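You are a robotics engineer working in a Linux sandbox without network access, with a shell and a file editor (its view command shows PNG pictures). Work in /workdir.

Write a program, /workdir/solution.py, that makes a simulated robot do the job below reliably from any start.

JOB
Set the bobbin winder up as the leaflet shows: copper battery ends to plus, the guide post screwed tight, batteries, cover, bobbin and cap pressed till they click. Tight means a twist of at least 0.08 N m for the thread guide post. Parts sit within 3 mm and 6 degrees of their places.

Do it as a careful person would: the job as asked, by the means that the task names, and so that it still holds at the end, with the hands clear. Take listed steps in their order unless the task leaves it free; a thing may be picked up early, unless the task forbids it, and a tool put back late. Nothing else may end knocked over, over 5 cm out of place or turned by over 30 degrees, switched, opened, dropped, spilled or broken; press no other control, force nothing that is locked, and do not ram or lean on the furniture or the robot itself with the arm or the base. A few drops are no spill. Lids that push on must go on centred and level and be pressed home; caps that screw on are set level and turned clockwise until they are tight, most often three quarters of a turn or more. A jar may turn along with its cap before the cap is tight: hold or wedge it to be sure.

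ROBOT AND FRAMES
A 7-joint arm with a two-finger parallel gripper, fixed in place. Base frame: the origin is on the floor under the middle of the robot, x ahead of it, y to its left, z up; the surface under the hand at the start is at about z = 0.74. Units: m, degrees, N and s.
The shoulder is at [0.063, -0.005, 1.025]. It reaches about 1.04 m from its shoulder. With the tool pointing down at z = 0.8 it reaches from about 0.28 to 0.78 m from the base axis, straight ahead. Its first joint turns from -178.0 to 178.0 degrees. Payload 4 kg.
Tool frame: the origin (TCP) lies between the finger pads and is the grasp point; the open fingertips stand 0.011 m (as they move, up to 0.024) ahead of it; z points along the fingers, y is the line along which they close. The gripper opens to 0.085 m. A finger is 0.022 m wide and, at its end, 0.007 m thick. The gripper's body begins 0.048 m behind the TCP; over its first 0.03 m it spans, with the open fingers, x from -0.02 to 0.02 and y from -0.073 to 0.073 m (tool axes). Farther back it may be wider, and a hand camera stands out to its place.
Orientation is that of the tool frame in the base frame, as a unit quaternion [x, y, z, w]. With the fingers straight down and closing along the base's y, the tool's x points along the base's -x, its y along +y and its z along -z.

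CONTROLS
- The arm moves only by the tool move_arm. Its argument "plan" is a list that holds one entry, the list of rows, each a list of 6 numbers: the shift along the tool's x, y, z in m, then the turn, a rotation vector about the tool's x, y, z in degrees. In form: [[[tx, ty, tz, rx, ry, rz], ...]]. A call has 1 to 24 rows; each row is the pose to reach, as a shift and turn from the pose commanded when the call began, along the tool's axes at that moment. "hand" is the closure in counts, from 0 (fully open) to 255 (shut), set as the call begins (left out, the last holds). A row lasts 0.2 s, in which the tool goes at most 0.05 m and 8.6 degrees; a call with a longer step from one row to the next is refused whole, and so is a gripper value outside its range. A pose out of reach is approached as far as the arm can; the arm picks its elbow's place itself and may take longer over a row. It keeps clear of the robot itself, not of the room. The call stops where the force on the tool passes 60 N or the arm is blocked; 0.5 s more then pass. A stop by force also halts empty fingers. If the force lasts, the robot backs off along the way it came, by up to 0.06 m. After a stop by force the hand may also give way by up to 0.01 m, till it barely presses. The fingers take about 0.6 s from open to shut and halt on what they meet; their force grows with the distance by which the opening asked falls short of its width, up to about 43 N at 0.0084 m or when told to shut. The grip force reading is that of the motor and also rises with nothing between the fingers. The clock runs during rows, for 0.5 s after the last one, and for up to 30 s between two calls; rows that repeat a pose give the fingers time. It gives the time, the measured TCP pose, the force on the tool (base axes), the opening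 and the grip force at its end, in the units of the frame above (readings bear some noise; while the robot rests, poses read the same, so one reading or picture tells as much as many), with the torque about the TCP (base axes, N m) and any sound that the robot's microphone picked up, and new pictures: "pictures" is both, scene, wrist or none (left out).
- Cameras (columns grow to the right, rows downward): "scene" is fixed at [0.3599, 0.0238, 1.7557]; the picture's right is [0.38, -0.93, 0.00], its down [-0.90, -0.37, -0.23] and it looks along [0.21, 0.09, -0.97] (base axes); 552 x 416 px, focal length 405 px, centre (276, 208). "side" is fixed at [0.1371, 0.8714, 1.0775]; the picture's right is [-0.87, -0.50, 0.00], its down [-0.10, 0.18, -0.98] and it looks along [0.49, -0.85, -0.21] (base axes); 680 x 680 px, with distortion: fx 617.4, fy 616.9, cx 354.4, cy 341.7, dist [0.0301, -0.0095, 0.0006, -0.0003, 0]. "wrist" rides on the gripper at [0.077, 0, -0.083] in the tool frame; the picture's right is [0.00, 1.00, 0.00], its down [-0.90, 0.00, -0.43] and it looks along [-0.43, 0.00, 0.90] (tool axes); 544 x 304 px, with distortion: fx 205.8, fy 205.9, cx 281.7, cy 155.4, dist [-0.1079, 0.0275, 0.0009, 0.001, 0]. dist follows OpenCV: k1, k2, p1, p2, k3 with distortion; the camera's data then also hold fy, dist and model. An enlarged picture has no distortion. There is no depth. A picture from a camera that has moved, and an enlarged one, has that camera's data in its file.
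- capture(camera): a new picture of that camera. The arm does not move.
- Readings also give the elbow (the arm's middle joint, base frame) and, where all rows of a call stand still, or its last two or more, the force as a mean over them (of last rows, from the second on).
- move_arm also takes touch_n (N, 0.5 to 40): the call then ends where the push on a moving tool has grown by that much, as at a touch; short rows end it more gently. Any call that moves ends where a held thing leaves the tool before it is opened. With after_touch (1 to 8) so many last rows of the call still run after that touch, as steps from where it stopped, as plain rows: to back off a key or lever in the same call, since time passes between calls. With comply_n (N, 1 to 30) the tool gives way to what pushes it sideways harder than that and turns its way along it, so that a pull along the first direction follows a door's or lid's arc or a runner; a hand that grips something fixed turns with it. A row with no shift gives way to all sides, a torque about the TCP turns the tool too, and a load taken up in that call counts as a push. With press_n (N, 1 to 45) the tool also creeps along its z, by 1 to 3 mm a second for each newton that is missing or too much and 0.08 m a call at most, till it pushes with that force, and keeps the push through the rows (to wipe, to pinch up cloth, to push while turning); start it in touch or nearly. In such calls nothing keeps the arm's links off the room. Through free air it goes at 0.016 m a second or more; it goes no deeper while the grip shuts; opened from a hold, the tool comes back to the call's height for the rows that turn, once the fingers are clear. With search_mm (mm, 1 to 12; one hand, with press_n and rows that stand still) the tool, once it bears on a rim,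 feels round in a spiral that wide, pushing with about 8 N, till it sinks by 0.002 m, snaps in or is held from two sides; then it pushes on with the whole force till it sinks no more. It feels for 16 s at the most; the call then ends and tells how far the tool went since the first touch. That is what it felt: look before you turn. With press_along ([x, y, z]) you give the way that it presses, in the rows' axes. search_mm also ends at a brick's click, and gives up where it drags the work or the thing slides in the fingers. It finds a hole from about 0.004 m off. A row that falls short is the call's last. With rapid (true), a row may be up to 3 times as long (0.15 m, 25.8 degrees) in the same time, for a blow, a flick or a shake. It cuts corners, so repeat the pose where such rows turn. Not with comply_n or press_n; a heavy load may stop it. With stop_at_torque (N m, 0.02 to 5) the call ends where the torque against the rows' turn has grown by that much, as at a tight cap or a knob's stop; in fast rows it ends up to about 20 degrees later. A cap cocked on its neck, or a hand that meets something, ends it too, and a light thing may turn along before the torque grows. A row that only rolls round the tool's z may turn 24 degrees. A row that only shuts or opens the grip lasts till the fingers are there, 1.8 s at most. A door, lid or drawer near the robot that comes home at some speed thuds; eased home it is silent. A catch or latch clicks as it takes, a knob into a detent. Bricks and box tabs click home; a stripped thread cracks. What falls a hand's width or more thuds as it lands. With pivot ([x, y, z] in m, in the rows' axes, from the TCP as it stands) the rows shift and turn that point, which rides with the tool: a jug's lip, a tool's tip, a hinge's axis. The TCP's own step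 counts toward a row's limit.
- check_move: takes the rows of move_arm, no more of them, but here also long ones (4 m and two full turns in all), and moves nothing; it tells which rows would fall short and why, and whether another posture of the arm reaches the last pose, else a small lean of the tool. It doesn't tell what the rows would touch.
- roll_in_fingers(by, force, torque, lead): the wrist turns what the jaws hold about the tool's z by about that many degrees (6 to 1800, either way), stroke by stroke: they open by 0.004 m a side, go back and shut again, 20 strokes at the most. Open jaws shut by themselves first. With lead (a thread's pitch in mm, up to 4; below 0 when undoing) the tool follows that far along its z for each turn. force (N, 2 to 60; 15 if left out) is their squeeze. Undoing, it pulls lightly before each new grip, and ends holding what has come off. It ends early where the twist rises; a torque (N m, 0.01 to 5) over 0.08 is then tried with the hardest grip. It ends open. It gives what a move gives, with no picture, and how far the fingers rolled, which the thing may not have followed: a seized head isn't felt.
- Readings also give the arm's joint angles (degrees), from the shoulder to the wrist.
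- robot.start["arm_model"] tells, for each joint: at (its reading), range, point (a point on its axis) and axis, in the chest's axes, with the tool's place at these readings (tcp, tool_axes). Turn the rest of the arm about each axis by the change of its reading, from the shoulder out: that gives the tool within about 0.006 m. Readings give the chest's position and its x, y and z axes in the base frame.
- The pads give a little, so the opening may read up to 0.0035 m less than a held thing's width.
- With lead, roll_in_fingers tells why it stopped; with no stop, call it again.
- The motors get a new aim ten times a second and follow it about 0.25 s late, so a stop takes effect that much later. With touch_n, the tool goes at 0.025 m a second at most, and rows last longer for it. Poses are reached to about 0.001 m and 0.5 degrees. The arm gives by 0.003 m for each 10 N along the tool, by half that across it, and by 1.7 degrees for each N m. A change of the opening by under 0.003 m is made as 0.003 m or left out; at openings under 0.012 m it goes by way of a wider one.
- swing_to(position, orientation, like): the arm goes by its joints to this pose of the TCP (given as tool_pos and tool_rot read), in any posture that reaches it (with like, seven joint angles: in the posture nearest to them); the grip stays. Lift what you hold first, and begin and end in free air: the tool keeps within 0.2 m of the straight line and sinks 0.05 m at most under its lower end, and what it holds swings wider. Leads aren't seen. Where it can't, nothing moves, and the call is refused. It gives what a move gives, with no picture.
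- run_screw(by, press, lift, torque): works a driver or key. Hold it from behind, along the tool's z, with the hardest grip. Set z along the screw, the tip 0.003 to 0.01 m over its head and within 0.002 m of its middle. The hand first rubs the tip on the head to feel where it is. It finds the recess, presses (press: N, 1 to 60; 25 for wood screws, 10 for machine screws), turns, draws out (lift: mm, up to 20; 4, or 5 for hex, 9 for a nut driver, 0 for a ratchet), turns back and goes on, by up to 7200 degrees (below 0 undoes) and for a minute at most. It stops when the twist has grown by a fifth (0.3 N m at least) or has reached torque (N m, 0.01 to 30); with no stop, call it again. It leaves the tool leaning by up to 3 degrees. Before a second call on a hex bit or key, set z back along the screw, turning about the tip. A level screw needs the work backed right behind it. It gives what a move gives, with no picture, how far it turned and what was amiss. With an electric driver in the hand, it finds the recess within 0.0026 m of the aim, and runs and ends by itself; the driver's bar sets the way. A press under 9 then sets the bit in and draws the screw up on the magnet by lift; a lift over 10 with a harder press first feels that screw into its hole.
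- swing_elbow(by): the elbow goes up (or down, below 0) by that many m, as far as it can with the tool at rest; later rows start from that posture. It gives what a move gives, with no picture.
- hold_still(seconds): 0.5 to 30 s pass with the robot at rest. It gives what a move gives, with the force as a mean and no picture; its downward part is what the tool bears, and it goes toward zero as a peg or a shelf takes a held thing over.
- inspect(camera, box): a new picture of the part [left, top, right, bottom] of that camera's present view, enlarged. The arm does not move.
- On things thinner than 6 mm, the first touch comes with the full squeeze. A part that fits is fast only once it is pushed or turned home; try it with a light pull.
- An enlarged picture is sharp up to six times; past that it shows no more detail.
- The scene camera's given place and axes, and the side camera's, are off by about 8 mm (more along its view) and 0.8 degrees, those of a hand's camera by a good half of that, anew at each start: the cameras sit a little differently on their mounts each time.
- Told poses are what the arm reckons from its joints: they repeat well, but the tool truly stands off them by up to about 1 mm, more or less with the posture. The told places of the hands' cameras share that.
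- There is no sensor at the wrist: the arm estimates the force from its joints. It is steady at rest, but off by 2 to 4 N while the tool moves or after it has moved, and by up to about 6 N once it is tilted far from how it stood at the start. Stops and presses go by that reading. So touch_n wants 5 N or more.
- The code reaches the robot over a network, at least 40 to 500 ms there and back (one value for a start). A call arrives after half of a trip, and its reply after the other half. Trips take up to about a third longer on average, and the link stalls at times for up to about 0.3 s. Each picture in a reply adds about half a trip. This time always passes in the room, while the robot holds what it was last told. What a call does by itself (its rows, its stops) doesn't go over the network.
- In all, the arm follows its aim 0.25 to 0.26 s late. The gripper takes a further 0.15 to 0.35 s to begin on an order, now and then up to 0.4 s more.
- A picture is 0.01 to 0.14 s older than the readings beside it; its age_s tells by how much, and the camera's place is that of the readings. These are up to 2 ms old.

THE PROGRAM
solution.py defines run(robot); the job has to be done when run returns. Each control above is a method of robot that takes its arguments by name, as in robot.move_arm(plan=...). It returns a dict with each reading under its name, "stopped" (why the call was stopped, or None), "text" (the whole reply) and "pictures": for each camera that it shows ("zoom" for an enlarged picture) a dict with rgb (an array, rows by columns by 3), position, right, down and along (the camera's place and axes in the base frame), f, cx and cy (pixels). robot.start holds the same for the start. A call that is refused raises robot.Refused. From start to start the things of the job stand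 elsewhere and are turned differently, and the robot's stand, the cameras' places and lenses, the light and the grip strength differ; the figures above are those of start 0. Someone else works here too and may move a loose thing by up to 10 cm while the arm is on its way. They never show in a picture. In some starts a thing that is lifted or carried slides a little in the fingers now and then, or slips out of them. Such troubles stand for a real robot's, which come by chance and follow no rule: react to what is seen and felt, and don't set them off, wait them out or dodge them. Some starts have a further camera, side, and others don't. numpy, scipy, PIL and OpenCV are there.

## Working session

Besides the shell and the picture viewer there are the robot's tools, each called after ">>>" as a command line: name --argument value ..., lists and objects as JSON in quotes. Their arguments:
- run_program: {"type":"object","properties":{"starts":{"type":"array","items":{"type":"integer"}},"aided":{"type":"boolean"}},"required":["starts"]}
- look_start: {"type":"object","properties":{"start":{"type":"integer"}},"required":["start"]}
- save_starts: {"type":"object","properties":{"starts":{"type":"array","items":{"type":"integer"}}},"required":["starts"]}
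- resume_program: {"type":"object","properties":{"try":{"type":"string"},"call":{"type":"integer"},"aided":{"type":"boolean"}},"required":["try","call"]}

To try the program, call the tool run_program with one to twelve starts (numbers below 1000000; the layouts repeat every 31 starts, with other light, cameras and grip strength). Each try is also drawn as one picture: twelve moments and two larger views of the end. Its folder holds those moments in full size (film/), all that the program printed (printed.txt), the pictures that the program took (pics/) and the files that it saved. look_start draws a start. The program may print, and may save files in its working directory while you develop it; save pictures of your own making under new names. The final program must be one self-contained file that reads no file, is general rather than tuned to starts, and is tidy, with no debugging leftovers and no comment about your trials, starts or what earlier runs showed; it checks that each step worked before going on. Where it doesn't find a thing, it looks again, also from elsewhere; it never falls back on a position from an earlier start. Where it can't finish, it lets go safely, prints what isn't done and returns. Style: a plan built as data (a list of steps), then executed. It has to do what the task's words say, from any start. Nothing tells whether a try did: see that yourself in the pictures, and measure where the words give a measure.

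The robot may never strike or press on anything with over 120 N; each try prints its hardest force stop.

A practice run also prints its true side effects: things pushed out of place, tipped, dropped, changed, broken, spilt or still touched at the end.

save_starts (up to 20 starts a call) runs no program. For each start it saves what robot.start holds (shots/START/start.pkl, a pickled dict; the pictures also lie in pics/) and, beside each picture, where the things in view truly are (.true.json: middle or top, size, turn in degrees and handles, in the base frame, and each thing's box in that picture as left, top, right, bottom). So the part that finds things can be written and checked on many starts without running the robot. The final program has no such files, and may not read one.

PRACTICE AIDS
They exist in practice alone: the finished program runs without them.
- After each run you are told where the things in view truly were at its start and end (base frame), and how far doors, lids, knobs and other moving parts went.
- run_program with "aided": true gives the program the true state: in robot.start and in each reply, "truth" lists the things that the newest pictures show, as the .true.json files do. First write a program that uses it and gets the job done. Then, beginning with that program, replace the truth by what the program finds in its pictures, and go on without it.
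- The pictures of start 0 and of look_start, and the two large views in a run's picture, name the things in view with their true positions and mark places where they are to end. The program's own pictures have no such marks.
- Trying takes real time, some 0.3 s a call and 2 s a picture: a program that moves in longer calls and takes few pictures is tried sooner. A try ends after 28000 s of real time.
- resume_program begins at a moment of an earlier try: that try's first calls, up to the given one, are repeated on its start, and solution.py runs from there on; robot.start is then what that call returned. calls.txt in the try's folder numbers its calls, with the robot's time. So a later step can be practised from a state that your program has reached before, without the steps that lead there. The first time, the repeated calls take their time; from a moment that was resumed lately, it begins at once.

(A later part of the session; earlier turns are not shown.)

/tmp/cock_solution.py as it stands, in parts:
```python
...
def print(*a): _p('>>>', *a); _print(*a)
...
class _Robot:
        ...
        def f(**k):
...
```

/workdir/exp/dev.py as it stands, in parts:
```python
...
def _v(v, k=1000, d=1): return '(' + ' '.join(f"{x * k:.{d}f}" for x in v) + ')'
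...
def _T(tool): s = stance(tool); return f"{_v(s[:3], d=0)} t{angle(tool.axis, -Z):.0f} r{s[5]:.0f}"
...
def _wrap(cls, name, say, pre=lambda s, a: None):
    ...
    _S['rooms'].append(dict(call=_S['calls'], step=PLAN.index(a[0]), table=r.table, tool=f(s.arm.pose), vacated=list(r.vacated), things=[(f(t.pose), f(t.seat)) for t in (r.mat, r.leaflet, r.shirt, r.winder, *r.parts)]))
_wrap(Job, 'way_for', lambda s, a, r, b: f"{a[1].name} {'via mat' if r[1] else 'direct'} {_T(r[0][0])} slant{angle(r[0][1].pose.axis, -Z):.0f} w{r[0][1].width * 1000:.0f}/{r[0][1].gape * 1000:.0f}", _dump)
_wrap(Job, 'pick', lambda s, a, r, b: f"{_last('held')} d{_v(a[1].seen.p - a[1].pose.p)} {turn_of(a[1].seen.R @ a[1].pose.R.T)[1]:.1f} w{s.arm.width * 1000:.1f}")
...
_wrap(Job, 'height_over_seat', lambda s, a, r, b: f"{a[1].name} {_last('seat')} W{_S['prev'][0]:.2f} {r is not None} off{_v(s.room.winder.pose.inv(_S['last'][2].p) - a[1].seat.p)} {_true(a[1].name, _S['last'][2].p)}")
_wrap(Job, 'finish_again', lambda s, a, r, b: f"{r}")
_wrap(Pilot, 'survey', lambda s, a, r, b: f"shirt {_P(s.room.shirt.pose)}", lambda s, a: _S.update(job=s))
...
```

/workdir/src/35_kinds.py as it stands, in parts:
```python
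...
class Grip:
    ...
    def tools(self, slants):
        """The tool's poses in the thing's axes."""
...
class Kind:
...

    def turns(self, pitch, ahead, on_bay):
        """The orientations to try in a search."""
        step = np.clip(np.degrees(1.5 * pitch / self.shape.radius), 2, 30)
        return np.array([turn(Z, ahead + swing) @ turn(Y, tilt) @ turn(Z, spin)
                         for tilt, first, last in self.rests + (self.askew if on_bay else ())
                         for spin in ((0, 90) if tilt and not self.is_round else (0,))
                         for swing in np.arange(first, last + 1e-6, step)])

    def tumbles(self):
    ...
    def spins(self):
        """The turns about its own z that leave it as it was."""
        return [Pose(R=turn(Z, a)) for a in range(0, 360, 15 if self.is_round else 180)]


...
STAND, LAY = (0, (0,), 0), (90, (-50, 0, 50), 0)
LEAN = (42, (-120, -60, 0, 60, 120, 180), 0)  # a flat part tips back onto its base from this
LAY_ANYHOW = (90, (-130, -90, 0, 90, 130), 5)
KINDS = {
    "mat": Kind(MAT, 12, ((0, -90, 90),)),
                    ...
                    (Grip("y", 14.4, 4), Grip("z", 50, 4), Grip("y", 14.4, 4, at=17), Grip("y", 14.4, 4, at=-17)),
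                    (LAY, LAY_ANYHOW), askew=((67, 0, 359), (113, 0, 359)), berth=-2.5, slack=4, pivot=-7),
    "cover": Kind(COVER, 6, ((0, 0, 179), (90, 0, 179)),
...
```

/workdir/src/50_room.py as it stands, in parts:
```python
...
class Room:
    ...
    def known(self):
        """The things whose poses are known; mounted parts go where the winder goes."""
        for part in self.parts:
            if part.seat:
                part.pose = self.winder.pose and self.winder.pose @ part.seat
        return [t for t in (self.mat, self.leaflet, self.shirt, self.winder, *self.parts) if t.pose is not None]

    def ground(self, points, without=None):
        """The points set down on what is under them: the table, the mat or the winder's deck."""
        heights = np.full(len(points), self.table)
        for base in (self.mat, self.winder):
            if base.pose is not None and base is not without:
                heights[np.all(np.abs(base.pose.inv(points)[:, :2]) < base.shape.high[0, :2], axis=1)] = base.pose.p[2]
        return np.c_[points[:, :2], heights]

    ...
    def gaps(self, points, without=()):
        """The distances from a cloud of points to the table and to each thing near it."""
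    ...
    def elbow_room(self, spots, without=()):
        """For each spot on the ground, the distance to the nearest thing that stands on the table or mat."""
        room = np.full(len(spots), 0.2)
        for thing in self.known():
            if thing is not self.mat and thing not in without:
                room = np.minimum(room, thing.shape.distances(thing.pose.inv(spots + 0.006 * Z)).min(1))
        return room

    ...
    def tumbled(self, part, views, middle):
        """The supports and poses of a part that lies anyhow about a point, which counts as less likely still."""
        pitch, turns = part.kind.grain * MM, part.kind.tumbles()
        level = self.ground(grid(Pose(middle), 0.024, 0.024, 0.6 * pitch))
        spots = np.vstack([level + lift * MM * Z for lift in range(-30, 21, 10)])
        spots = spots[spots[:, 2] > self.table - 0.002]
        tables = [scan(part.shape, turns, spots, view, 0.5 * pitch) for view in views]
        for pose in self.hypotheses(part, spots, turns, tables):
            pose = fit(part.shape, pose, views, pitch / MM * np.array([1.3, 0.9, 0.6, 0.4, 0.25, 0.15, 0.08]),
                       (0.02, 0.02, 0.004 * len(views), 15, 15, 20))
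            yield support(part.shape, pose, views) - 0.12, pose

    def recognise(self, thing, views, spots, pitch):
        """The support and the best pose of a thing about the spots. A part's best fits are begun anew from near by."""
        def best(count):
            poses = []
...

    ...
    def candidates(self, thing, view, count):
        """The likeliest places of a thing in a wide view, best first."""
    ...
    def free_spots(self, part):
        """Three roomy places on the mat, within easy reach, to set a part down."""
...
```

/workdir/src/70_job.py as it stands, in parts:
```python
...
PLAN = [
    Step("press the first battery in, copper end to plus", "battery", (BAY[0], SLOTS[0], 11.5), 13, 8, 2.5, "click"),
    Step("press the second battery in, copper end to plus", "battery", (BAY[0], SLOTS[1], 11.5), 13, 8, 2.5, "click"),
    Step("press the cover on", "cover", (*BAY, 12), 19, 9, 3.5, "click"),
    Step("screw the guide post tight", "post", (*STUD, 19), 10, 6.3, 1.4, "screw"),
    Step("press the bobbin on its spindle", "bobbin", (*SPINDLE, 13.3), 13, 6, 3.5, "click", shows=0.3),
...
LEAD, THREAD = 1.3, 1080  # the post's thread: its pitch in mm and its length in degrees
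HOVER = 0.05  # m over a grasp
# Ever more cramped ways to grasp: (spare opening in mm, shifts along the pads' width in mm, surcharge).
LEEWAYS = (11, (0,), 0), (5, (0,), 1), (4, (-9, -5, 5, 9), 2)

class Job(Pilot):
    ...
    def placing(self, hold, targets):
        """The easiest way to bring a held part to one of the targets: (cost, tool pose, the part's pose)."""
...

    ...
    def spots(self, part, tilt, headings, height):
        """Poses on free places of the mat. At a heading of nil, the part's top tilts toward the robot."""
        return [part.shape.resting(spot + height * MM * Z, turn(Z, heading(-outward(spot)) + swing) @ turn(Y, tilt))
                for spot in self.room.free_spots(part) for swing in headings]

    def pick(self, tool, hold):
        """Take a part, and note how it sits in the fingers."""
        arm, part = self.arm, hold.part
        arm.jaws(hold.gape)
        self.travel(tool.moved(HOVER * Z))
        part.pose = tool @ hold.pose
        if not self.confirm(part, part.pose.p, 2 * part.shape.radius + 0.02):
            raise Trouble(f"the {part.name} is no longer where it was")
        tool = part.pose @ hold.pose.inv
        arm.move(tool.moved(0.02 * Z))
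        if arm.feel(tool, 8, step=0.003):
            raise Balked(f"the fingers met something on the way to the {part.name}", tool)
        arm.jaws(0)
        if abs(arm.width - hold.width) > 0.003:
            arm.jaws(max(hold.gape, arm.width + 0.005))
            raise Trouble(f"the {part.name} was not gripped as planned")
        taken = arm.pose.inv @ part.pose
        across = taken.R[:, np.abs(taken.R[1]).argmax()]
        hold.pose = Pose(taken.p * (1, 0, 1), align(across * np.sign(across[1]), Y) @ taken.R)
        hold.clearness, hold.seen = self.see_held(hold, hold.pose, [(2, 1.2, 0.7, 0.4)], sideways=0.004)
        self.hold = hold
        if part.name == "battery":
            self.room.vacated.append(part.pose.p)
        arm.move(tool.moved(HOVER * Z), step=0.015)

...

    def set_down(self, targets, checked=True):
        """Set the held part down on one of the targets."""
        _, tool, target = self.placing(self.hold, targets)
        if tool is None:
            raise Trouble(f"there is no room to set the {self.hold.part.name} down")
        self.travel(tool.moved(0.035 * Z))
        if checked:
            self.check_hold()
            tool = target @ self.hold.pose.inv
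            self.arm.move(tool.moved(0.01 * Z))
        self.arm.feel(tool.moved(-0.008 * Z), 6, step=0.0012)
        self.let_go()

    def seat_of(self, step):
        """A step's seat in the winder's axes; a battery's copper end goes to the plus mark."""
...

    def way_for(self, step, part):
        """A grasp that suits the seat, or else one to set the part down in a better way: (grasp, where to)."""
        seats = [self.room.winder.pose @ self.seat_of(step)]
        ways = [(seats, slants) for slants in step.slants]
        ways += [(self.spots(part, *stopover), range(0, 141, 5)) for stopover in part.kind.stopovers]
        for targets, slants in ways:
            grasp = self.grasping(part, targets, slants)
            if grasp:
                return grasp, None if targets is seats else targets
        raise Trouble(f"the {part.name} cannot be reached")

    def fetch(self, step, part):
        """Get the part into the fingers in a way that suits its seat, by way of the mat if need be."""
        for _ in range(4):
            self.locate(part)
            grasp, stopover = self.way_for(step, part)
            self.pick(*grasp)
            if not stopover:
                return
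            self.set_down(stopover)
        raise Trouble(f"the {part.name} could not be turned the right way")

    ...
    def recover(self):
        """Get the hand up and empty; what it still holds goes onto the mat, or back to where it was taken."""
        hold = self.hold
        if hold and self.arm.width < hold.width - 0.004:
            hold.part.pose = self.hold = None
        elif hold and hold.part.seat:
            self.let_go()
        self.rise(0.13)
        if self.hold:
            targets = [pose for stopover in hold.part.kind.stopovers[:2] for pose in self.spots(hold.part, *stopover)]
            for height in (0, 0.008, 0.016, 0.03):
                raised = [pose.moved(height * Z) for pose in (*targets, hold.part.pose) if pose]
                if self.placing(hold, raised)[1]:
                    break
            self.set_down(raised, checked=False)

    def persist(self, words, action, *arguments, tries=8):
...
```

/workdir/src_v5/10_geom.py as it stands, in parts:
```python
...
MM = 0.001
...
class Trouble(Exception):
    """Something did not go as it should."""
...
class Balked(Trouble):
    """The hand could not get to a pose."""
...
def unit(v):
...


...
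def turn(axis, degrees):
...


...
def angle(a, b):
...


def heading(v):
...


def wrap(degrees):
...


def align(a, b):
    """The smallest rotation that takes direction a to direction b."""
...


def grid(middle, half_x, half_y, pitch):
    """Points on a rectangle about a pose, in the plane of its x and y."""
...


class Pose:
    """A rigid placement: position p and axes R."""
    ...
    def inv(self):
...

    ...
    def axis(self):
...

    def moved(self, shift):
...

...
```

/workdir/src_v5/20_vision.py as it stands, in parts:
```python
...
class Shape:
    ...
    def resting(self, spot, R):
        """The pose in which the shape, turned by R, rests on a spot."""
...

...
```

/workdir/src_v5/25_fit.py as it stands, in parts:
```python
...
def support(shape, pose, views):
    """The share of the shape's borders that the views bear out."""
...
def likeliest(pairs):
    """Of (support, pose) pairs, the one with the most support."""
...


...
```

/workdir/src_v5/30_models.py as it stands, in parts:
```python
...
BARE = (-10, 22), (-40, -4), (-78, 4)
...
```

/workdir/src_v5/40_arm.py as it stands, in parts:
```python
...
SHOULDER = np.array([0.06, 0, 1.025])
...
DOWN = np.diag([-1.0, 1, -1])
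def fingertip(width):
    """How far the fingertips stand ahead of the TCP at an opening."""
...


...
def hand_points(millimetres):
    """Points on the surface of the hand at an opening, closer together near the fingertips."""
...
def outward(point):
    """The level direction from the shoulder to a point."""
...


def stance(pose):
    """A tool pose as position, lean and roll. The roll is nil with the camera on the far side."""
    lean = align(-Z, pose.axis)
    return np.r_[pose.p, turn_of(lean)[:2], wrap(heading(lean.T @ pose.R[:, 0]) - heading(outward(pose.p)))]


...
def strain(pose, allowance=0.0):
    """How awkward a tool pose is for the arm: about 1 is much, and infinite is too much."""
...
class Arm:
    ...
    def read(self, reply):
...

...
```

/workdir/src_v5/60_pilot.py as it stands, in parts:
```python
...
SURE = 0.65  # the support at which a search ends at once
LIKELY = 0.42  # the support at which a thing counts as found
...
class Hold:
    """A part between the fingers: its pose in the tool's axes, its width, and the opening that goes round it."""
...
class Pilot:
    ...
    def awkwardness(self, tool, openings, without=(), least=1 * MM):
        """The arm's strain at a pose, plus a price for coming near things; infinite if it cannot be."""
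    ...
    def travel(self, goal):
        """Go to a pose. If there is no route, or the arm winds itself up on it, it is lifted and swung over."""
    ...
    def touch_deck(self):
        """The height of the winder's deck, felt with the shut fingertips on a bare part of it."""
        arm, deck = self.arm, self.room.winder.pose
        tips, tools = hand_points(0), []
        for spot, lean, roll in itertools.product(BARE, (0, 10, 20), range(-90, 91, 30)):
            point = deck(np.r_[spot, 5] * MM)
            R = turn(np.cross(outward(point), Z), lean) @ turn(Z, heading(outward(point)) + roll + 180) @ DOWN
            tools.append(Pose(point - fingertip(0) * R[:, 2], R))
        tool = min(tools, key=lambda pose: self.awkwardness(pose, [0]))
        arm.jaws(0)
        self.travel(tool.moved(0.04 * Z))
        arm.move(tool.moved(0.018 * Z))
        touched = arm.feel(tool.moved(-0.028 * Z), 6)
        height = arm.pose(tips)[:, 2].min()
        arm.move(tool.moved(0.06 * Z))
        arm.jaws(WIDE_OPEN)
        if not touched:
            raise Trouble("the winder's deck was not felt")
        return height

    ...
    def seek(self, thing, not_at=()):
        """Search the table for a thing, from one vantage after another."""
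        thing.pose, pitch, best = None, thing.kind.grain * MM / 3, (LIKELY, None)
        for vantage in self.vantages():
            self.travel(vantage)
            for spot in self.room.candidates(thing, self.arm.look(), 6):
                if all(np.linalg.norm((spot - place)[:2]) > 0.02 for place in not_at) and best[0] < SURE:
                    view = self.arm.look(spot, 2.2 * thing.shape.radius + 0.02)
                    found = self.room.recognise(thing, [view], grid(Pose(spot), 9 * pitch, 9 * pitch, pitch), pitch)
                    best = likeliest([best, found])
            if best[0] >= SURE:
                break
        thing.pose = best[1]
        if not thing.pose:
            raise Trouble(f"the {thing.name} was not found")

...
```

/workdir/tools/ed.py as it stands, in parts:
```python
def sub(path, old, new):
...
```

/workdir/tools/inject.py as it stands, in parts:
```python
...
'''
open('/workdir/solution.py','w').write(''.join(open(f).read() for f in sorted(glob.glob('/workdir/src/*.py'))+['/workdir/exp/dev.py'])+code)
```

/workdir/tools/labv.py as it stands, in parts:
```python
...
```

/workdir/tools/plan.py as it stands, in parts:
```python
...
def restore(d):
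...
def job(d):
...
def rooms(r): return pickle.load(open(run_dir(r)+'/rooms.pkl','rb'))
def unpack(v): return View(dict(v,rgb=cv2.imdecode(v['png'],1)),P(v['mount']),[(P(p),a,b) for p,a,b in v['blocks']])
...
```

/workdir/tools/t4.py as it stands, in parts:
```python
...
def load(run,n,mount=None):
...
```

View /workdir/v/a.jpg

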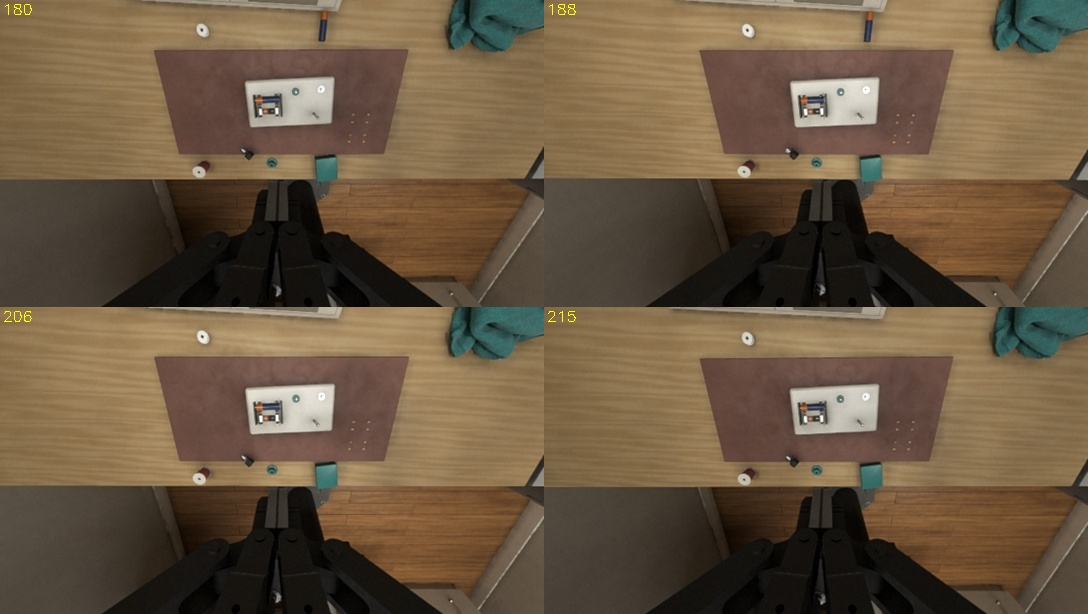

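```bash
cd /workdir && python - <<'E'
exec(open('tools/ed.py').read())
sub('src/50_room.py','''            yield support(part.shape, pose, views) - 0.12, pose
''','''            if self.gaps(pose(part.shape.points), (part,)).min() > -0.005:
                yield support(part.shape, pose, views) - 0.12, pose
''')
sub('src/60_pilot.py','''        thing.pose, pitch, best = None, thing.kind.grain * MM / 3, (LIKELY, None)
''','''        def is_new(point):
            return all(np.linalg.norm((point - place)[:2]) > 0.02 for place in not_at)

        thing.pose, pitch, best = None, thing.kind.grain * MM / 3, (LIKELY, None)
''')
sub('src/60_pilot.py','''                if all(np.linalg.norm((spot - place)[:2]) > 0.02 for place in not_at) and best[0] < SURE:''','''                if is_new(spot) and best[0] < SURE:''')
sub('src/60_pilot.py','''                    best = likeliest([best, found])
''','''                    best = found if found[0] > best[0] and is_new(found[1].p) else best
''')
E
cat > tools/labb.py <<'E'
# offline benchmark on the fall lab's cases
exec(open('/workdir/tools/plan.py').read())
import multiprocessing as mp, os
cv2.setNumThreads(1)
def cases():
    return [(f.split('/')[-2],d) for f in sorted(glob.glob('/workdir/runs/*/lab.pkl')) for d in pickle.load(open(f,'rb')) if 'views' in d]
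def terr(d,p):
    if p is None: return 99
    t=d['truth']; tilt=angle(p.axis,Z)
    return 0 if d['name']=='battery' else min(abs(tilt-t['tilt']),abs(180-tilt-t['tilt']) if d['name'] in('spool','bobbin') else 999)
def one(c):
    run,d=c; r=restore(d['room']); r.white=d['white']; th=r.parts[d['index']]; th.pose=None; th.attempts=ATT; c0=np.array(d['truth']['centre']); pitch=th.kind.grain*MM/3
    cand=list(r.candidates(th,unpack(d['wide']),6)); rank=next((i for i,s in enumerate(cand) if np.linalg.norm((s-c0)[:2])<0.025),-1)
    t0=time.process_time()
    s1,p1=r.recognise(th,[unpack(d['far'])],grid(Pose(d['place']),9*pitch,9*pitch,pitch),pitch); th.pose=p1
    t1=time.process_time()
    s2,p2=r.recognise(th,[unpack(v) for v in d['views']],grid(Pose(d['place']),.022,.022,pitch),pitch)
    e=lambda p: np.full(3,99.) if p is None else (p.p-c0)*1000
    return run,d['call'],d['name'],d['truth']['tilt'],rank,s1,e(p1),s2,e(p2),terr(d,p2),t1-t0,time.process_time()-t1
if __name__=='__main__':
    ATT=int(sys.argv[1]); C=[c for c in cases() if len(sys.argv)<3 or c[1]['name'] in sys.argv[2:] or c[0][:3] in sys.argv[2:]]
    with mp.Pool(2) as p: R=p.map(one,C,chunksize=2)
    for r in R:
        if r[4] not in (0,1) or r[5]<.5 or np.abs(r[6][:2]).max()>10 or r[7]<0.55 or np.abs(r[8]).max()>3 or r[9]>5: print(*r[:5],f"| {r[5]:.2f}",r[6].round(0),f"| {r[7]:.2f}",r[8].round(1),round(r[9]))
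    for n in sorted({r[2] for r in R}):
        s=np.array([[r[5],r[7],r[10],r[11]] for r in R if r[2]==n]); print(n,len(s),np.percentile(s[:,0],[0,10,50]).round(2),np.percentile(s[:,1],[0,10,50]).round(2),'cpu',s[:,2:].mean(0).round(1))
E
export OMP_NUM_THREADS=1; time python tools/labb.py 2; time python tools/labb.py 1
```

```text
053_start0 535 cover 36 2 | 0.84 [-1. -0.  3.] | 0.68 [ 0.  -0.7  1.7] 2
053_start0 880 bobbin 0 2 | 0.86 [-0. -0. -2.] | 0.71 [ 0.1 -0.1  0.4] 0
053_start2 71 battery 76 -1 | 0.00 [-28.  15.   1.] | 0.82 [-0.4 -0.8  0.5] 0
053_start2 242 cover 16 0 | 0.68 [-17.  -2. -19.] | 0.55 [ 0.2 -0.3  2.1] 0
053_start2 366 cover 21 0 | 0.60 [-1. -1. -2.] | 0.59 [ 0.2 -0.7 -1.9] 21
053_start3 125 battery 0 0 | 0.80 [-10.   4. -29.] | 0.86 [-0.4 -0.9  0.6] 0
053_start3 551 bobbin 0 1 | 0.47 [-14.  -4. -30.] | 0.55 [ 0.4 -0.4  1.1] 0
053_start3 775 spool 0 3 | 0.82 [1. 0. 1.] | 0.74 [ 0.8 -0.2  0.9] 0
battery 13 [0.   0.73 0.82] [0.76 0.77 0.82] cpu [1.  3.6]
bobbin 7 [0.47 0.56 0.84] [0.55 0.64 0.87] cpu [1.2 4.9]
cap 12 [0.88 0.89 0.92] [0.68 0.79 0.86] cpu [1.4 5.4]
cover 12 [0.6  0.64 0.78] [0.55 0.6  0.75] cpu [ 4.4 10.2]
post 10 [0.58 0.59 0.79] [0.59 0.64 0.77] cpu [2.2 8.7]
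spool 12 [0.69 0.72 0.81] [0.69 0.74 0.85] cpu [1.4 4. ]
053_start0 535 cover 36 2 | 0.61 [-9.  6. 30.] | 0.68 [ 0.  -0.7  1.7] 2
053_start0 721 post 0 0 | 0.47 [-9.  8. -4.] | 0.64 [-0.6 -0.6  1. ] 0
053_start0 880 bobbin 0 2 | 0.86 [-0. -0. -2.] | 0.71 [ 0.1 -0.1  0.4] 0
053_start2 71 battery 76 -1 | 0.00 [-28.  15.   1.] | 0.82 [-0.4 -0.8  0.5] 0
053_start2 242 cover 16 0 | 0.68 [-17.  -2. -19.] | 0.55 [ 0.2 -0.3  2.1] 0
053_start2 274 cover 36 0 | 0.54 [ -0.   0. -14.] | 0.40 [ -3.3   0.5 -18.5] 33
053_start2 366 cover 21 0 | 0.60 [-1. -1. -2.] | 0.59 [ 0.2 -0.7 -1.9] 21
053_start3 125 battery 0 0 | 0.80 [-10.   4. -29.] | 0.86 [-0.4 -0.9  0.6] 0
053_start3 415 post 64 0 | 0.58 [-1.  9. 16.] | 0.38 [ 3.5  4.3 15.8] 51
053_start3 551 bobbin 0 1 | 0.47 [-14.  -4. -30.] | 0.22 [ -6.5  -9.4 -30.5] 35
053_start3 775 spool 0 3 | 0.82 [1. 0. 1.] | 0.74 [ 0.8 -0.2  0.9] 0
battery 13 [0.   0.73 0.82] [0.76 0.77 0.82] cpu [0.2 1.3]
bobbin 7 [0.47 0.56 0.84] [0.22 0.51 0.87] cpu [0.2 1.8]
cap 12 [0.88 0.89 0.92] [0.68 0.79 0.86] cpu [0.3 2.1]
cover 12 [0.54 0.6  0.71] [0.4  0.55 0.75] cpu [0.5 1.8]
post 10 [0.47 0.57 0.79] [0.38 0.62 0.77] cpu [0.8 4.6]
spool 12 [0.69 0.72 0.81] [0.69 0.74 0.85] cpu [0.1 0.9]
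real	5m28.391s
user	10m27.777s
sys	0m7.677s

real	2m13.004s
user	4m10.784s
sys	0m7.115s
```

```bash
cd /workdir && cat > tools/fallplan.py <<'E'
# planning-only simulation: a fallen part somewhere, how many picks till it can be mounted
exec(open('/workdir/tools/plan.py').read())
import multiprocessing as mp, random
from collections import Counter
cv2.setNumThreads(1)
def layouts():
    L={}
    for f in sorted(glob.glob('/workdir/runs/0[234]*/rooms.pkl')):
        try: ds=pickle.load(open(f,'rb'))
        except Exception: continue
        s=int(f.split('start')[1].split('/')[0])%31
        by={d['step']:d for d in ds[::-1]}
        if len(by)==7 and all(d['things'][1][0] is not None for d in by.values()): L[s]=by
    return L
L=layouts()
TILTS=dict(battery=[90],cover=[180,180,180,0,90],post=[90,90,77,0,180],bobbin=[0,0,90],spool=[90,90,0],cap=[0,180,117])
def sample(seed,name):
    rng=random.Random(seed); lay=rng.choice(sorted(L)); k=rng.choice([i for i,s in enumerate(PLAN) if s.part==name])
    j=job(L[lay][k]); r=j.room; part=r.parts[k]; part.pose=None; r.known()
    def rest(p,R):
        pose=part.shape.resting(r.ground(p[None])[0],R); pts=pose(part.shape.points)
        dense=np.vstack([pts,(pts+pose.p)/2,pose.p[None]]); return pose,r.gaps(dense+0.0015*Z,(part,)).min(),dense
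    while True:
        tilt=rng.choice(TILTS[name]); R=turn(Z,rng.uniform(0,360))@turn(Y,tilt)@turn(Z,rng.choice((0,90)))
        p=r.winder.pose([rng.uniform(-.19,.19),rng.uniform(-.14,.14),0]); pose,g,_=rest(p,R)
        if g>0 and r.mat.pose.inv(p)[0]>-0.17 and r.leaflet.pose.inv(pose.p)[0]<0: break
    if tilt in(90,77) and name!='cover' and rng.random()<.7:
        way=unit(np.cross(R[:,2],Z))
        for _ in range(rng.randrange(10,120)):
            q,g,_=rest(p+way*0.0015,R)
            if g<0 or q.p[2]>pose.p[2]+0.002 or r.mat.pose.inv(p)[0]<-0.17: 
                if q.p[2]>pose.p[2]-0.002 or r.mat.pose.inv(p)[0]<-0.17: break
            p=p+way*0.0015; pose=q
        while rest(p,R)[1]<0 and np.linalg.norm(p)<1.2: p=p+way*0.0015; pose=rest(p,R)[0]
    part.pose=pose; return lay,j,PLAN[k],part,tilt
def one(a):
    lay,j,step,part,tilt=sample(*a); r=j.room; rng=np.random.default_rng(a[0]); t0=time.process_time()
    where=f"lay{lay} t{tilt} L{r.leaflet.pose.inv(part.pose.p)[0]*1000:.0f} W{(r.winder.pose.inv(part.pose.p)*1000).round()} reach{np.linalg.norm((part.pose.p-SHOULDER)[:2]):.2f}"; path=[]
    for n in range(8):
        try: (tool,hold),stop=j.way_for(step,part)
        except Trouble: return a,'unreach%d'%n,where,path,time.process_time()-t0
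        if not stop: return a,n,where,path,time.process_time()-t0
        hold.pose=hold.pose.moved(rng.normal(0,.0006,3)*(1,0,1))
        c,tool,target=j.stopping(hold,stop) if hasattr(j,'stopping') else j.placing(hold,stop)
        if tool is None: path.append('noroom'); continue
        t=angle(target.axis,Z); path.append((round(t),round(wrap(heading(target.axis)-heading(-outward(target.p))))))
        R=target.R if t<1 or t>60 else align(target.axis,Z)@target.R
        part.pose=part.shape.resting(r.ground(target.p[None],part)[0],R)
    return a,'loop',where,path,time.process_time()-t0
if __name__=='__main__':
    n=int(sys.argv[1]); print(len(L),'layouts')
    for name in sys.argv[2:] or TILTS:
        with mp.Pool(2) as p: R=p.map(one,[(i,name) for i in range(n)],chunksize=2)
        print(name,dict(Counter(r[1] for r in R)),'noroom',sum('noroom' in r[3] for r in R),'cpu',np.mean([r[4] for r in R]).round(1))
        for r in R:
            if isinstance(r[1],str) or r[1]>3: print('   ',r[0][0],*r[1:4])
E
export OMP_NUM_THREADS=1; time python tools/fallplan.py 80
```

```text
27 layouts
battery {0: 59, 1: 19, 'loop': 2} noroom 0 cpu 11.8
    10 loop lay21 t90 L-265 W[-112.   88.  -23.] reach0.53 [(90, 0), (90, 0), (90, 0), (90, 0), (90, 0), (90, 0), (90, 0), (90, 0)]
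    18 loop lay8 t90 L-220 W[-108.  -56.  -23.] reach0.48 [(90, 0), (90, 0), (90, 0), (90, 0), (90, 0), (90, 0), (90, 0), (90, 0)]
Still running in the background as job /tmp/bash_jobs.1000/d5e83cdd16f5 (pid 11214).
```

```bash
cd /workdir; cat /tmp/bash_jobs.1000/d5e83cdd16f5/stdout; cat /tmp/bash_jobs.1000/d5e83cdd16f5/rc 2>/dev/null; diff -r src src_v5 | head -80
```

```text
27 layouts
battery {0: 59, 1: 19, 'loop': 2} noroom 0 cpu 11.8
    10 loop lay21 t90 L-265 W[-112.   88.  -23.] reach0.53 [(90, 0), (90, 0), (90, 0), (90, 0), (90, 0), (90, 0), (90, 0), (90, 0)]
    18 loop lay8 t90 L-220 W[-108.  -56.  -23.] reach0.48 [(90, 0), (90, 0), (90, 0), (90, 0), (90, 0), (90, 0), (90, 0), (90, 0)]
cover {2: 29, 6: 1, 3: 8, 'unreach0': 8, 0: 21, 1: 11, 5: 1, 4: 1} noroom 9 cpu 2.5
    1 6 lay7 t180 L-204 W[149. -31. -18.] reach0.63 ['noroom', 'noroom', 'noroom', 'noroom', (90, -50), (0, 173)]
    3 unreach0 lay10 t180 L-291 W[-91. -74. -18.] reach0.55 []
    9 unreach0 lay17 t180 L-217 W[-61. -10.  13.] reach0.53 []
    18 unreach0 lay8 t180 L-235 W[-106.   64.  -16.] reach0.47 []
    35 5 lay20 t180 L-189 W[-81. 130. -20.] reach0.47 ['noroom', (90, 50), 'noroom', 'noroom', (0, -179)]
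    38 unreach0 lay23 t180 L-189 W[ 34. -48.  13.] reach0.63 []
    42 unreach0 lay23 t90 L-207 W[34. 87. -3.] reach0.59 []
    49 unreach0 lay5 t180 L-128 W[-131.   66.  -16.] reach0.66 []
    61 unreach0 lay18 t180 L-278 W[-165.  -11.  -17.] reach0.52 []
    65 4 lay16 t180 L-117 W[-21.   8.  13.] reach0.62 [(90, 50), 'noroom', 'noroom', (0, 145)]
    77 unreach0 lay29 t180 L-116 W[  3.  94. -17.] reach0.70 []
post {1: 29, 2: 26, 0: 19, 'unreach0': 6} noroom 0 cpu 19.7
    37 unreach0 lay24 t180 L-189 W[ 50. -37.  16.] reach0.59 []
    41 unreach0 lay15 t180 L-75 W[107.  45. -15.] reach0.66 []
    60 unreach0 lay12 t180 L-83 W[117.  -9. -14.] reach0.73 []
    68 unreach0 lay26 t180 L-129 W[-26. -66. -15.] reach0.66 []
    69 unreach0 lay24 t90 L-175 W[ 40. -48.  11.] reach0.61 []
    74 unreach0 lay22 t90 L-153 W[115.   7. -19.] reach0.62 []
bobbin {0: 47, 2: 3, 1: 22, 3: 2, 7: 1, 'unreach0': 3, 5: 2} noroom 8 cpu 8.0
    27 7 lay23 t90 L-24 W[-115. -122.  -28.] reach0.79 [(90, -50), 'noroom', 'noroom', 'noroom', 'noroom', 'noroom', (0, 155)]
    33 unreach0 lay21 t90 L-108 W[ 71.  60. -20.] reach0.71 []
    52 unreach0 lay11 t90 L-179 W[  3.  62. -20.] reach0.59 []
    62 5 lay21 t90 L-297 W[-129.  129.  -30.] reach0.51 ['noroom', 'noroom', 'noroom', 'noroom', (0, 160)]
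    68 unreach0 lay26 t90 L-164 W[ 46. -63. -19.] reach0.64 []
    73 5 lay11 t90 L-134 W[ 23. -62. -20.] reach0.67 [(90, -50), 'noroom', 'noroom', 'noroom', (0, 174)]
spool {1: 33, 2: 15, 0: 32} noroom 0 cpu 4.7
cap {0: 19, 2: 37, 1: 23, 'unreach0': 1} noroom 2 cpu 13.6
    68 unreach0 lay26 t117 L-154 W[ 41. -72. -19.] reach0.65 []
0
diff -r src/35_kinds.py src_v5/35_kinds.py
59,66d58
<     def tumbles(self):
<         """Orientations of every sort, about as far apart as its grain tells them."""
<         step = np.degrees(1.5 * self.grain * MM / self.shape.radius)
<         return np.array([turn(Z, swing) @ turn(Y, tilt) @ turn(Z, spin)
<                          for tilt in np.arange(15, 180 if self.is_round else 90, 15)
<                          for swing in np.arange(0, 360, max(step, 15) / np.sin(np.radians(tilt)))
<                          for spin in np.arange(0, 1 if self.is_round else 180, step)])
< 
diff -r src/50_room.py src_v5/50_room.py
14d13
<         self.attempts = 0  # at mounting it; after the first it may have fallen and lean on anything
121,123c120,124
<     def hypotheses(self, thing, spots, turns, tables):
<         """Differing poses on the spots that suit one view or all: the best few, and the best of each tilt."""
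<         for scores in tables + [sum(tables)] * (len(tables) > 1):
---
>     def hypotheses(self, thing, views, spots, pitch):
>         """Differing poses about the spots that suit one view or all: the best few, and the best of each tilt."""
>         spots = self.perches(spots, thing)
>         turns, tables = self.sweep(thing, views, spots, pitch, thing in self.parts and self.over_bay(spots).any())
>         for scores in tables + [sum(tables)] * (len(views) > 1):
148,160d148
<     def tumbled(self, part, views, middle):
<         """The supports and poses of a part that lies anyhow about a point, which counts as less likely still."""
<         pitch, turns = part.kind.grain * MM, part.kind.tumbles()
<         level = self.ground(grid(Pose(middle), 0.024, 0.024, 0.6 * pitch))
<         spots = np.vstack([level + lift * MM * Z for lift in range(-30, 21, 10)])
<         spots = spots[spots[:, 2] > self.table - 0.002]
<         tables = [scan(part.shape, turns, spots, view, 0.5 * pitch) for view in views]
<         for pose in self.hypotheses(part, spots, turns, tables):
<             pose = fit(part.shape, pose, views, pitch / MM * np.array([1.3, 0.9, 0.6, 0.4, 0.25, 0.15, 0.08]),
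<                        (0.02, 0.02, 0.004 * len(views), 15, 15, 20))
<             if self.gaps(pose(part.shape.points), (part,)).min() > -0.005:
<                 yield support(part.shape, pose, views) - 0.12, pose
< 
171,173c159
<         spots = self.perches(spots, thing)
<         tried = self.sweep(thing, views, spots, pitch, thing in self.parts and self.over_bay(spots).any())
<         found = [self.settled(thing, pose, views, reaches) for pose in self.hypotheses(thing, spots, *tried)]
---
>         found = [self.settled(thing, pose, views, reaches) for pose in self.hypotheses(thing, views, spots, pitch)]
183,184d168
<         if thing.attempts > 1:
<             found += self.tumbled(thing, views, spots.mean(0))
diff -r src/60_pilot.py src_v5/60_pilot.py
200,202d199
<         def is_new(point):
<             return all(np.linalg.norm((point - place)[:2]) > 0.02 for place in not_at)
< 
207c204
<                 if is_new(spot) and best[0] < SURE:
---
>                 if all(np.linalg.norm((spot - place)[:2]) > 0.02 for place in not_at) and best[0] < SURE:
210c207
<                     best = found if found[0] > best[0] and is_new(found[1].p) else best
---
>                     best = likeliest([best, found])
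diff -r src/70_job.py src_v5/70_job.py
317d316
<         part.attempts += 1
```

```bash
cd /workdir && python - <<'E'
exec(open('tools/ed.py').read())
sub('src/35_kinds.py','''    def turns(self, pitch, ahead, on_bay):
        """The orientations to try in a search."""
        step = np.clip(np.degrees(1.5 * pitch / self.shape.radius), 2, 30)
        return np.array([turn(Z, ahead + swing) @ turn(Y, tilt) @ turn(Z, spin)
                         for tilt, first, last in self.rests + (self.askew if on_bay else ())
                         for spin in ((0, 90) if tilt and not self.is_round else (0,))
                         for swing in np.arange(first, last + 1e-6, step)])
''','''    def tipped(self, tilt):
        """Its orientations when tipped toward x; a thing that is not round may be tipped over either edge."""
        return [turn(Y, tilt) @ turn(Z, spin) for spin in ((0, 90) if tilt and not self.is_round else (0,))]

    def turns(self, pitch, ahead, on_bay):
        """The orientations to try in a search."""
        step = np.clip(np.degrees(1.5 * pitch / self.shape.radius), 2, 30)
        return np.array([turn(Z, ahead + swing) @ R
                         for tilt, first, last in self.rests + (self.askew if on_bay else ())
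                         for R in self.tipped(tilt) for swing in np.arange(first, last + 1e-6, step)])
''')
sub('src/70_job.py','''        return [part.shape.resting(spot + height * MM * Z, turn(Z, heading(-outward(spot)) + swing) @ turn(Y, tilt))
                for spot in self.room.free_spots(part) for swing in headings]
''','''        return [part.shape.resting(spot + height * MM * Z, turn(Z, heading(-outward(spot)) + swing) @ R)
                for spot in self.room.free_spots(part) for swing in headings for R in part.kind.tipped(tilt)]

    def spots_as_it_lies(self, part):
        """Poses on free places of the mat in which a part is the same way up as now."""
        return [part.shape.resting(spot + 0.004 * Z, turn(Z, swing) @ part.pose.R)
                for spot in self.room.free_spots(part) for swing in (-50, 0, 50)]
''')
sub('src/70_job.py','''    def set_down(self, targets, checked=True):
        """Set the held part down on one of the targets."""
        _, tool, target = self.placing(self.hold, targets)
        if tool is None:
''','''    def stopping(self, hold, targets):
        """The easiest way to bring a held part to one of the targets, or else to as little over one as can be."""
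        for height in (0, 0.003, 0.008, 0.016, 0.03):
            found = self.placing(hold, [target.moved(height * Z) for target in targets])
            if found[1]:
                break
        return found

    def set_down(self, targets, checked=True):
        """Set the held part down on one of the targets."""
        _, tool, target = self.stopping(self.hold, targets)
        if tool is None:
''')
sub('src/70_job.py','''        ways = [(seats, slants) for slants in step.slants]
        ways += [(self.spots(part, *stopover), range(0, 141, 5)) for stopover in part.kind.stopovers]
        for targets, slants in ways:
''','''        ways = [(seats, slants) for slants in step.slants]
        ways += [(self.spots(part, *stopover), range(0, 141, 5)) for stopover in part.kind.stopovers]
        for targets, slants in ways + [(self.spots_as_it_lies(part), range(0, 181, 10))]:
''')
sub('src/70_job.py','''            for height in (0, 0.008, 0.016, 0.03):
                raised = [pose.moved(height * Z) for pose in (*targets, hold.part.pose) if pose]
                if self.placing(hold, raised)[1]:
                    break
            self.set_down(raised, checked=False)
''','''            self.set_down([pose for pose in (*targets, hold.part.pose) if pose], checked=False)
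''')
E
cat > /tmp/u.py <<'E'
__name__='x'
exec(open('/workdir/tools/fallplan.py').read())
for a in [(10,'battery'),(18,'battery')]:
    lay,j,step,part,tilt=sample(*a); r=j.room
    (tool,hold),stop=j.way_for(step,part); c,tool,target=j.stopping(hold,stop); part.pose=part.shape.resting(r.ground(target.p[None],part)[0],target.R)
    print(lay,step.words,'part',part.pose.p,heading(part.pose.axis),'W',r.winder.pose.p,heading(r.winder.pose.R[:,0]),'hold',hold.width,hold.gape)
    seat=r.winder.pose@j.seat_of(step)
    for grip in part.kind.grips:
      for grasp in grip.tools(range(60,121,5)):
        h=Hold(part,grasp.inv,grip.width*MM,grip.width*MM+.011); c,t,_=j.placing(h,[seat])
        if t: 
            level = part.pose @ Pose(R=turn(Z, heading(part.pose.R.T @ Z))); g=level@Pose(R=turn(Z,180))@grasp; g2=level@grasp
            print('  ',grip.across,grip.at,round(angle(grasp.axis,-Z)),round(c,2),round(stance(t)[5]),[(round(angle(x.axis,-Z)),round(stance(x)[5]),round(strain(x),2)) for x in [level@s@grasp for s in part.kind.spins()] if abs(x.R[2,1])<.01 and x.axis[2]<0])
E
OMP_NUM_THREADS=1 python /tmp/u.py | head -50
```

```text
21 press the first battery in, copper end to plus part [0.586 0.194 0.756] -159.77067996298697 W [0.707 0.106 0.779] 24.61600287240488 hold 0.014400000000000001 0.0254
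   y 0 90 0.27 15 [(0, 180, inf)]
   y 0 95 0.18 15 [(5, 180, inf)]
   y 0 100 0.21 15 [(10, 180, inf)]
   y 0 105 0.26 15 [(15, 180, inf)]
   y 0 110 0.32 15 [(20, 180, inf)]
   y 0 115 0.43 15 [(25, 180, inf)]
   y 0 120 0.7 15 [(30, 180, inf)]
8 press the first battery in, copper end to plus part [0.552 0.247 0.757] -153.37193745495838 W [0.638 0.023 0.78 ] 6.749179431125267 hold 0.014400000000000001 0.0254
   y 0 75 0.86 5 [(15, -180, inf)]
   y 0 80 0.21 5 [(10, -180, inf)]
   y 0 85 0.18 5 [(5, -180, inf)]
   y 0 90 0.15 5 [(0, -180, inf)]
   y 0 95 0.18 5 [(5, -180, inf)]
   y 0 100 0.21 5 [(10, -180, inf)]
   y 0 105 0.26 5 [(15, -180, inf)]
   y 0 110 0.38 5 [(20, -180, inf)]
   y 0 115 0.58 5 [(25, -180, inf)]
   y 0 120 0.85 5 [(30, -180, inf)]
```

```bash
cd /workdir && python - <<'E'
exec(open('tools/ed.py').read())
sub('src/35_kinds.py','''LAY_ANYHOW = (90, (-130, -90, 0, 90, 130), 5)
''','''LAY_ACROSS = (90, (-90, -60, 60, 90), 0)  # so laid, a battery can be taken either way round
LAY_ANYHOW = (90, (-130, -90, 0, 90, 130), 5)
''')
sub('src/35_kinds.py','''                    (LAY, LAY_ANYHOW), askew=((67''','''                    (LAY_ACROSS,), askew=((67''')
E
export OMP_NUM_THREADS=1; (python tools/fallplan.py 80 cover battery bobbin cap post > /tmp/fp.txt 2>&1 &) ; sleep 570; cat /tmp/fp.txt
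```

```text
27 layouts
cover {2: 44, 3: 3, 0: 21, 1: 11, 'unreach0': 1} noroom 1 cpu 2.0
    42 unreach0 lay23 t90 L-207 W[34. 87. -3.] reach0.59 []
battery {0: 59, 1: 21} noroom 0 cpu 9.7
```

```bash
cd /workdir; cat /tmp/fp.txt; pgrep -af fallplan | head
```

```text
27 layouts
cover {2: 44, 3: 3, 0: 21, 1: 11, 'unreach0': 1} noroom 1 cpu 2.0
    42 unreach0 lay23 t90 L-207 W[34. 87. -3.] reach0.59 []
battery {0: 59, 1: 21} noroom 0 cpu 9.7
```

```bash
cd /workdir; for i in $(seq 57); do pgrep -f fallplan >/dev/null || break; sleep 10; done; cat /tmp/fp.txt
```

```text
27 layouts
cover {2: 44, 3: 3, 0: 21, 1: 11, 'unreach0': 1} noroom 1 cpu 2.0
    42 unreach0 lay23 t90 L-207 W[34. 87. -3.] reach0.59 []
battery {0: 59, 1: 21} noroom 0 cpu 9.7
bobbin {0: 47, 1: 26, 2: 4, 'unreach0': 3} noroom 0 cpu 8.0
    33 unreach0 lay21 t90 L-108 W[ 71.  60. -20.] reach0.71 []
    52 unreach0 lay11 t90 L-179 W[  3.  62. -20.] reach0.59 []
    68 unreach0 lay26 t90 L-164 W[ 46. -63. -19.] reach0.64 []
```

```bash
for i in $(seq 57); do pgrep -f tools/fallplan.py >/dev/null || break; sleep 10; done; cat /tmp/fp.txt
```

```text
27 layouts
cover {2: 44, 3: 3, 0: 21, 1: 11, 'unreach0': 1} noroom 1 cpu 2.0
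    42 unreach0 lay23 t90 L-207 W[34. 87. -3.] reach0.59 []
battery {0: 59, 1: 21} noroom 0 cpu 9.7
bobbin {0: 47, 1: 26, 2: 4, 'unreach0': 3} noroom 0 cpu 8.0
    33 unreach0 lay21 t90 L-108 W[ 71.  60. -20.] reach0.71 []
    52 unreach0 lay11 t90 L-179 W[  3.  62. -20.] reach0.59 []
    68 unreach0 lay26 t90 L-164 W[ 46. -63. -19.] reach0.64 []
cap {0: 19, 2: 35, 1: 25, 'unreach0': 1} noroom 0 cpu 13.3
    68 unreach0 lay26 t117 L-154 W[ 41. -72. -19.] reach0.65 []
```

```bash
for i in $(seq 57); do grep -q '^post' /tmp/fp.txt && break; sleep 10; done; cat /tmp/fp.txt
```

```text
27 layouts
cover {2: 44, 3: 3, 0: 21, 1: 11, 'unreach0': 1} noroom 1 cpu 2.0
    42 unreach0 lay23 t90 L-207 W[34. 87. -3.] reach0.59 []
battery {0: 59, 1: 21} noroom 0 cpu 9.7
bobbin {0: 47, 1: 26, 2: 4, 'unreach0': 3} noroom 0 cpu 8.0
    33 unreach0 lay21 t90 L-108 W[ 71.  60. -20.] reach0.71 []
    52 unreach0 lay11 t90 L-179 W[  3.  62. -20.] reach0.59 []
    68 unreach0 lay26 t90 L-164 W[ 46. -63. -19.] reach0.64 []
cap {0: 19, 2: 35, 1: 25, 'unreach0': 1} noroom 0 cpu 13.3
    68 unreach0 lay26 t117 L-154 W[ 41. -72. -19.] reach0.65 []
post {1: 29, 2: 26, 0: 19, 3: 4, 'unreach0': 2} noroom 0 cpu 21.6
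    69 unreach0 lay24 t90 L-175 W[ 40. -48.  11.] reach0.61 []
    74 unreach0 lay22 t90 L-153 W[115.   7. -19.] reach0.62 []
```

```bash
cd /workdir && python - <<'E'
exec(open('tools/ed.py').read())
sub('src/40_arm.py','''def stance(pose):''','''def pokes(point):
    """Tool poses, variously leant and rolled, that have the shut fingertips at a point."""
    for lean, roll in itertools.product((0, 10, 20), range(-90, 91, 30)):
        R = turn(np.cross(outward(point), Z), lean) @ turn(Z, heading(outward(point)) + roll + 180) @ DOWN
        yield Pose(point - fingertip(0) * R[:, 2], R)


def stance(pose):''')
sub('src/60_pilot.py','''        arm, deck = self.arm, self.room.winder.pose
        tips, tools = hand_points(0), []
        for spot, lean, roll in itertools.product(BARE, (0, 10, 20), range(-90, 91, 30)):
            point = deck(np.r_[spot, 5] * MM)
            R = turn(np.cross(outward(point), Z), lean) @ turn(Z, heading(outward(point)) + roll + 180) @ DOWN
            tools.append(Pose(point - fingertip(0) * R[:, 2], R))
''','''        arm, deck = self.arm, self.room.winder.pose
        tools = [tool for spot in BARE for tool in pokes(deck(np.r_[spot, 5] * MM))]
''')
sub('src/60_pilot.py','arm.pose(tips)[:, 2].min()','arm.pose(hand_points(0))[:, 2].min()')
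sub('src/70_job.py','''        raise Trouble(f"the {part.name} cannot be reached")

    def fetch(self, step, part):''','''        return None, None

    def nudge(self, part):
        """Push a part that cannot be grasped toward more room, with the shut fingertips."""
        arm, room, points = self.arm, self.room, part.pose(part.shape.points)
        foot, best = np.r_[part.pose.p[:2], points[:, 2].min()], (np.inf, None, None)
        for way in (turn(Z, a) @ X for a in range(0, 360, 15)):
            path = [points + share * NUDGE * way + 0.003 * Z for share in (0.25, 0.5, 0.75, 1)]
            if min(room.gaps(cloud, (part,)).min() for cloud in path) < -0.002:
                continue
            gain, rear = min(0.02, room.elbow_room(path[-1], (part,)).min()) / 0.01, ((points - foot) @ way).min()
            for back, lift in itertools.product((0.01, 0.016), (0.004, 0.008)):
                push = (back - 0.008 + NUDGE) * way
                for tool in pokes(foot + (rear - back) * way + lift * Z):
                    cost = self.awkwardness(tool, [0]) - gain
                    if cost < best[0]:
                        cost += self.awkwardness(tool.moved(push), [0], (part,))
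                        best = min(best, (cost, tool, push), key=lambda option: option[0])
        _, tool, push = best
        if tool is None:
            raise Trouble(f"the {part.name} cannot be reached")
        arm.jaws(0)
        self.travel(tool.moved(HOVER * Z))
        self.descend(tool, part)
        arm.feel(tool.moved(push), 8)
        part.pose = part.pose.moved(arm.pose.p - tool.p)
        arm.move(arm.pose.moved(HOVER * Z), step=0.012)

    def fetch(self, step, part):''')
sub('src/70_job.py','''            grasp, stopover = self.way_for(step, part)
            self.pick(*grasp)
''','''            grasp, stopover = self.way_for(step, part)
            if not grasp:
                self.nudge(part)
                continue
            self.pick(*grasp)
''')
sub('src/70_job.py','''could not be turned the right way''','''could not be brought to lie the right way''')
sub('src/70_job.py','''        arm.move(tool.moved(0.02 * Z))
        if arm.feel(tool, 8, step=0.003):
            raise Balked(f"the fingers met something on the way to the {part.name}", tool)
''','''        self.descend(tool, part)
''')
sub('src/70_job.py','''    def pick(self, tool, hold):''','''    def descend(self, tool, part):
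        """Lower the hand to a part, the last of the way by feel."""
        self.arm.move(tool.moved(0.02 * Z))
        if self.arm.feel(tool, 8, step=0.003):
            raise Balked(f"the fingers met something on the way to the {part.name}", tool)

    def pick(self, tool, hold):''')
sub('src/70_job.py','''HOVER = 0.05  # m over a grasp
''','''HOVER = 0.05  # m over a grasp
NUDGE = 0.035  # m by which a wedged part is pushed
''')
sub('exp/dev.py','''lambda s, a, r, b: f"{a[1].name} {'via mat' if r[1] else 'direct'}''','''lambda s, a, r, b: 'none' if not r[0] else f"{a[1].name} {'via mat' if r[1] else 'direct'}''')
sub('exp/dev.py','''_wrap(Job, 'finish_again\'''','''_wrap(Job, 'nudge', lambda s, a, r, b: f"{_T(s.arm.pose)} by {_v(a[0].pose.p - b)}", lambda s, a: a[0].pose.p)
_wrap(Job, 'finish_again\'''')
E
cat > /tmp/u.py <<'E'
__name__='x'
exec(open('/workdir/tools/fallplan.py').read())
class A:
    def jaws(s,w): pass
    def feel(s,g,f): s.pose=g
    def move(s,g,step=0): pass
def go(j,step,part):
    j.arm=A(); j.travel=lambda g:None; j.descend=lambda t,p:None
    out=[]
    for n in range(3):
        p0=part.pose.p; t0=time.process_time()
        try: j.nudge(part)
        except Trouble: out.append('no nudge'); break
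        d=part.pose.p-p0; part.pose=Pose(p0+unit(d)*NUDGE,part.pose.R); out.append((d*1000).round().tolist()+[round(time.process_time()-t0)])
        if j.way_for(step,part)[0]: out.append('ok'); break
    print(part.name,out,flush=True)
for run,call,idx in (('053_start2',214,1),('053_start2',478,3)):
    d=min(vis(run),key=lambda d:abs(d['call']-call)); j=job(d['room']); part=j.room.parts[idx]; part.pose=P(d['got'][1]); go(j,PLAN[idx],part)
for a in [(42,'cover'),(33,'bobbin'),(52,'bobbin'),(68,'bobbin'),(68,'cap'),(69,'post'),(74,'post')]:
    lay,j,step,part,tilt=sample(*a); go(j,step,part)
E
OMP_NUM_THREADS=1 timeout 560 python /tmp/u.py
```

```text
battery [[0.0, -43.0, 0.0, 1], 'no nudge']
post ['no nudge']
cover [[26.0, -26.0, 0.0, 4], 'ok']
bobbin ['no nudge']
bobbin ['no nudge']
bobbin ['no nudge']
cap [[30.0, -30.0, 0.0, 5], 'ok']
post [[42.0, -11.0, 0.0, 5], 'ok']
post [[43.0, 0.0, 0.0, 5], 'ok']
```

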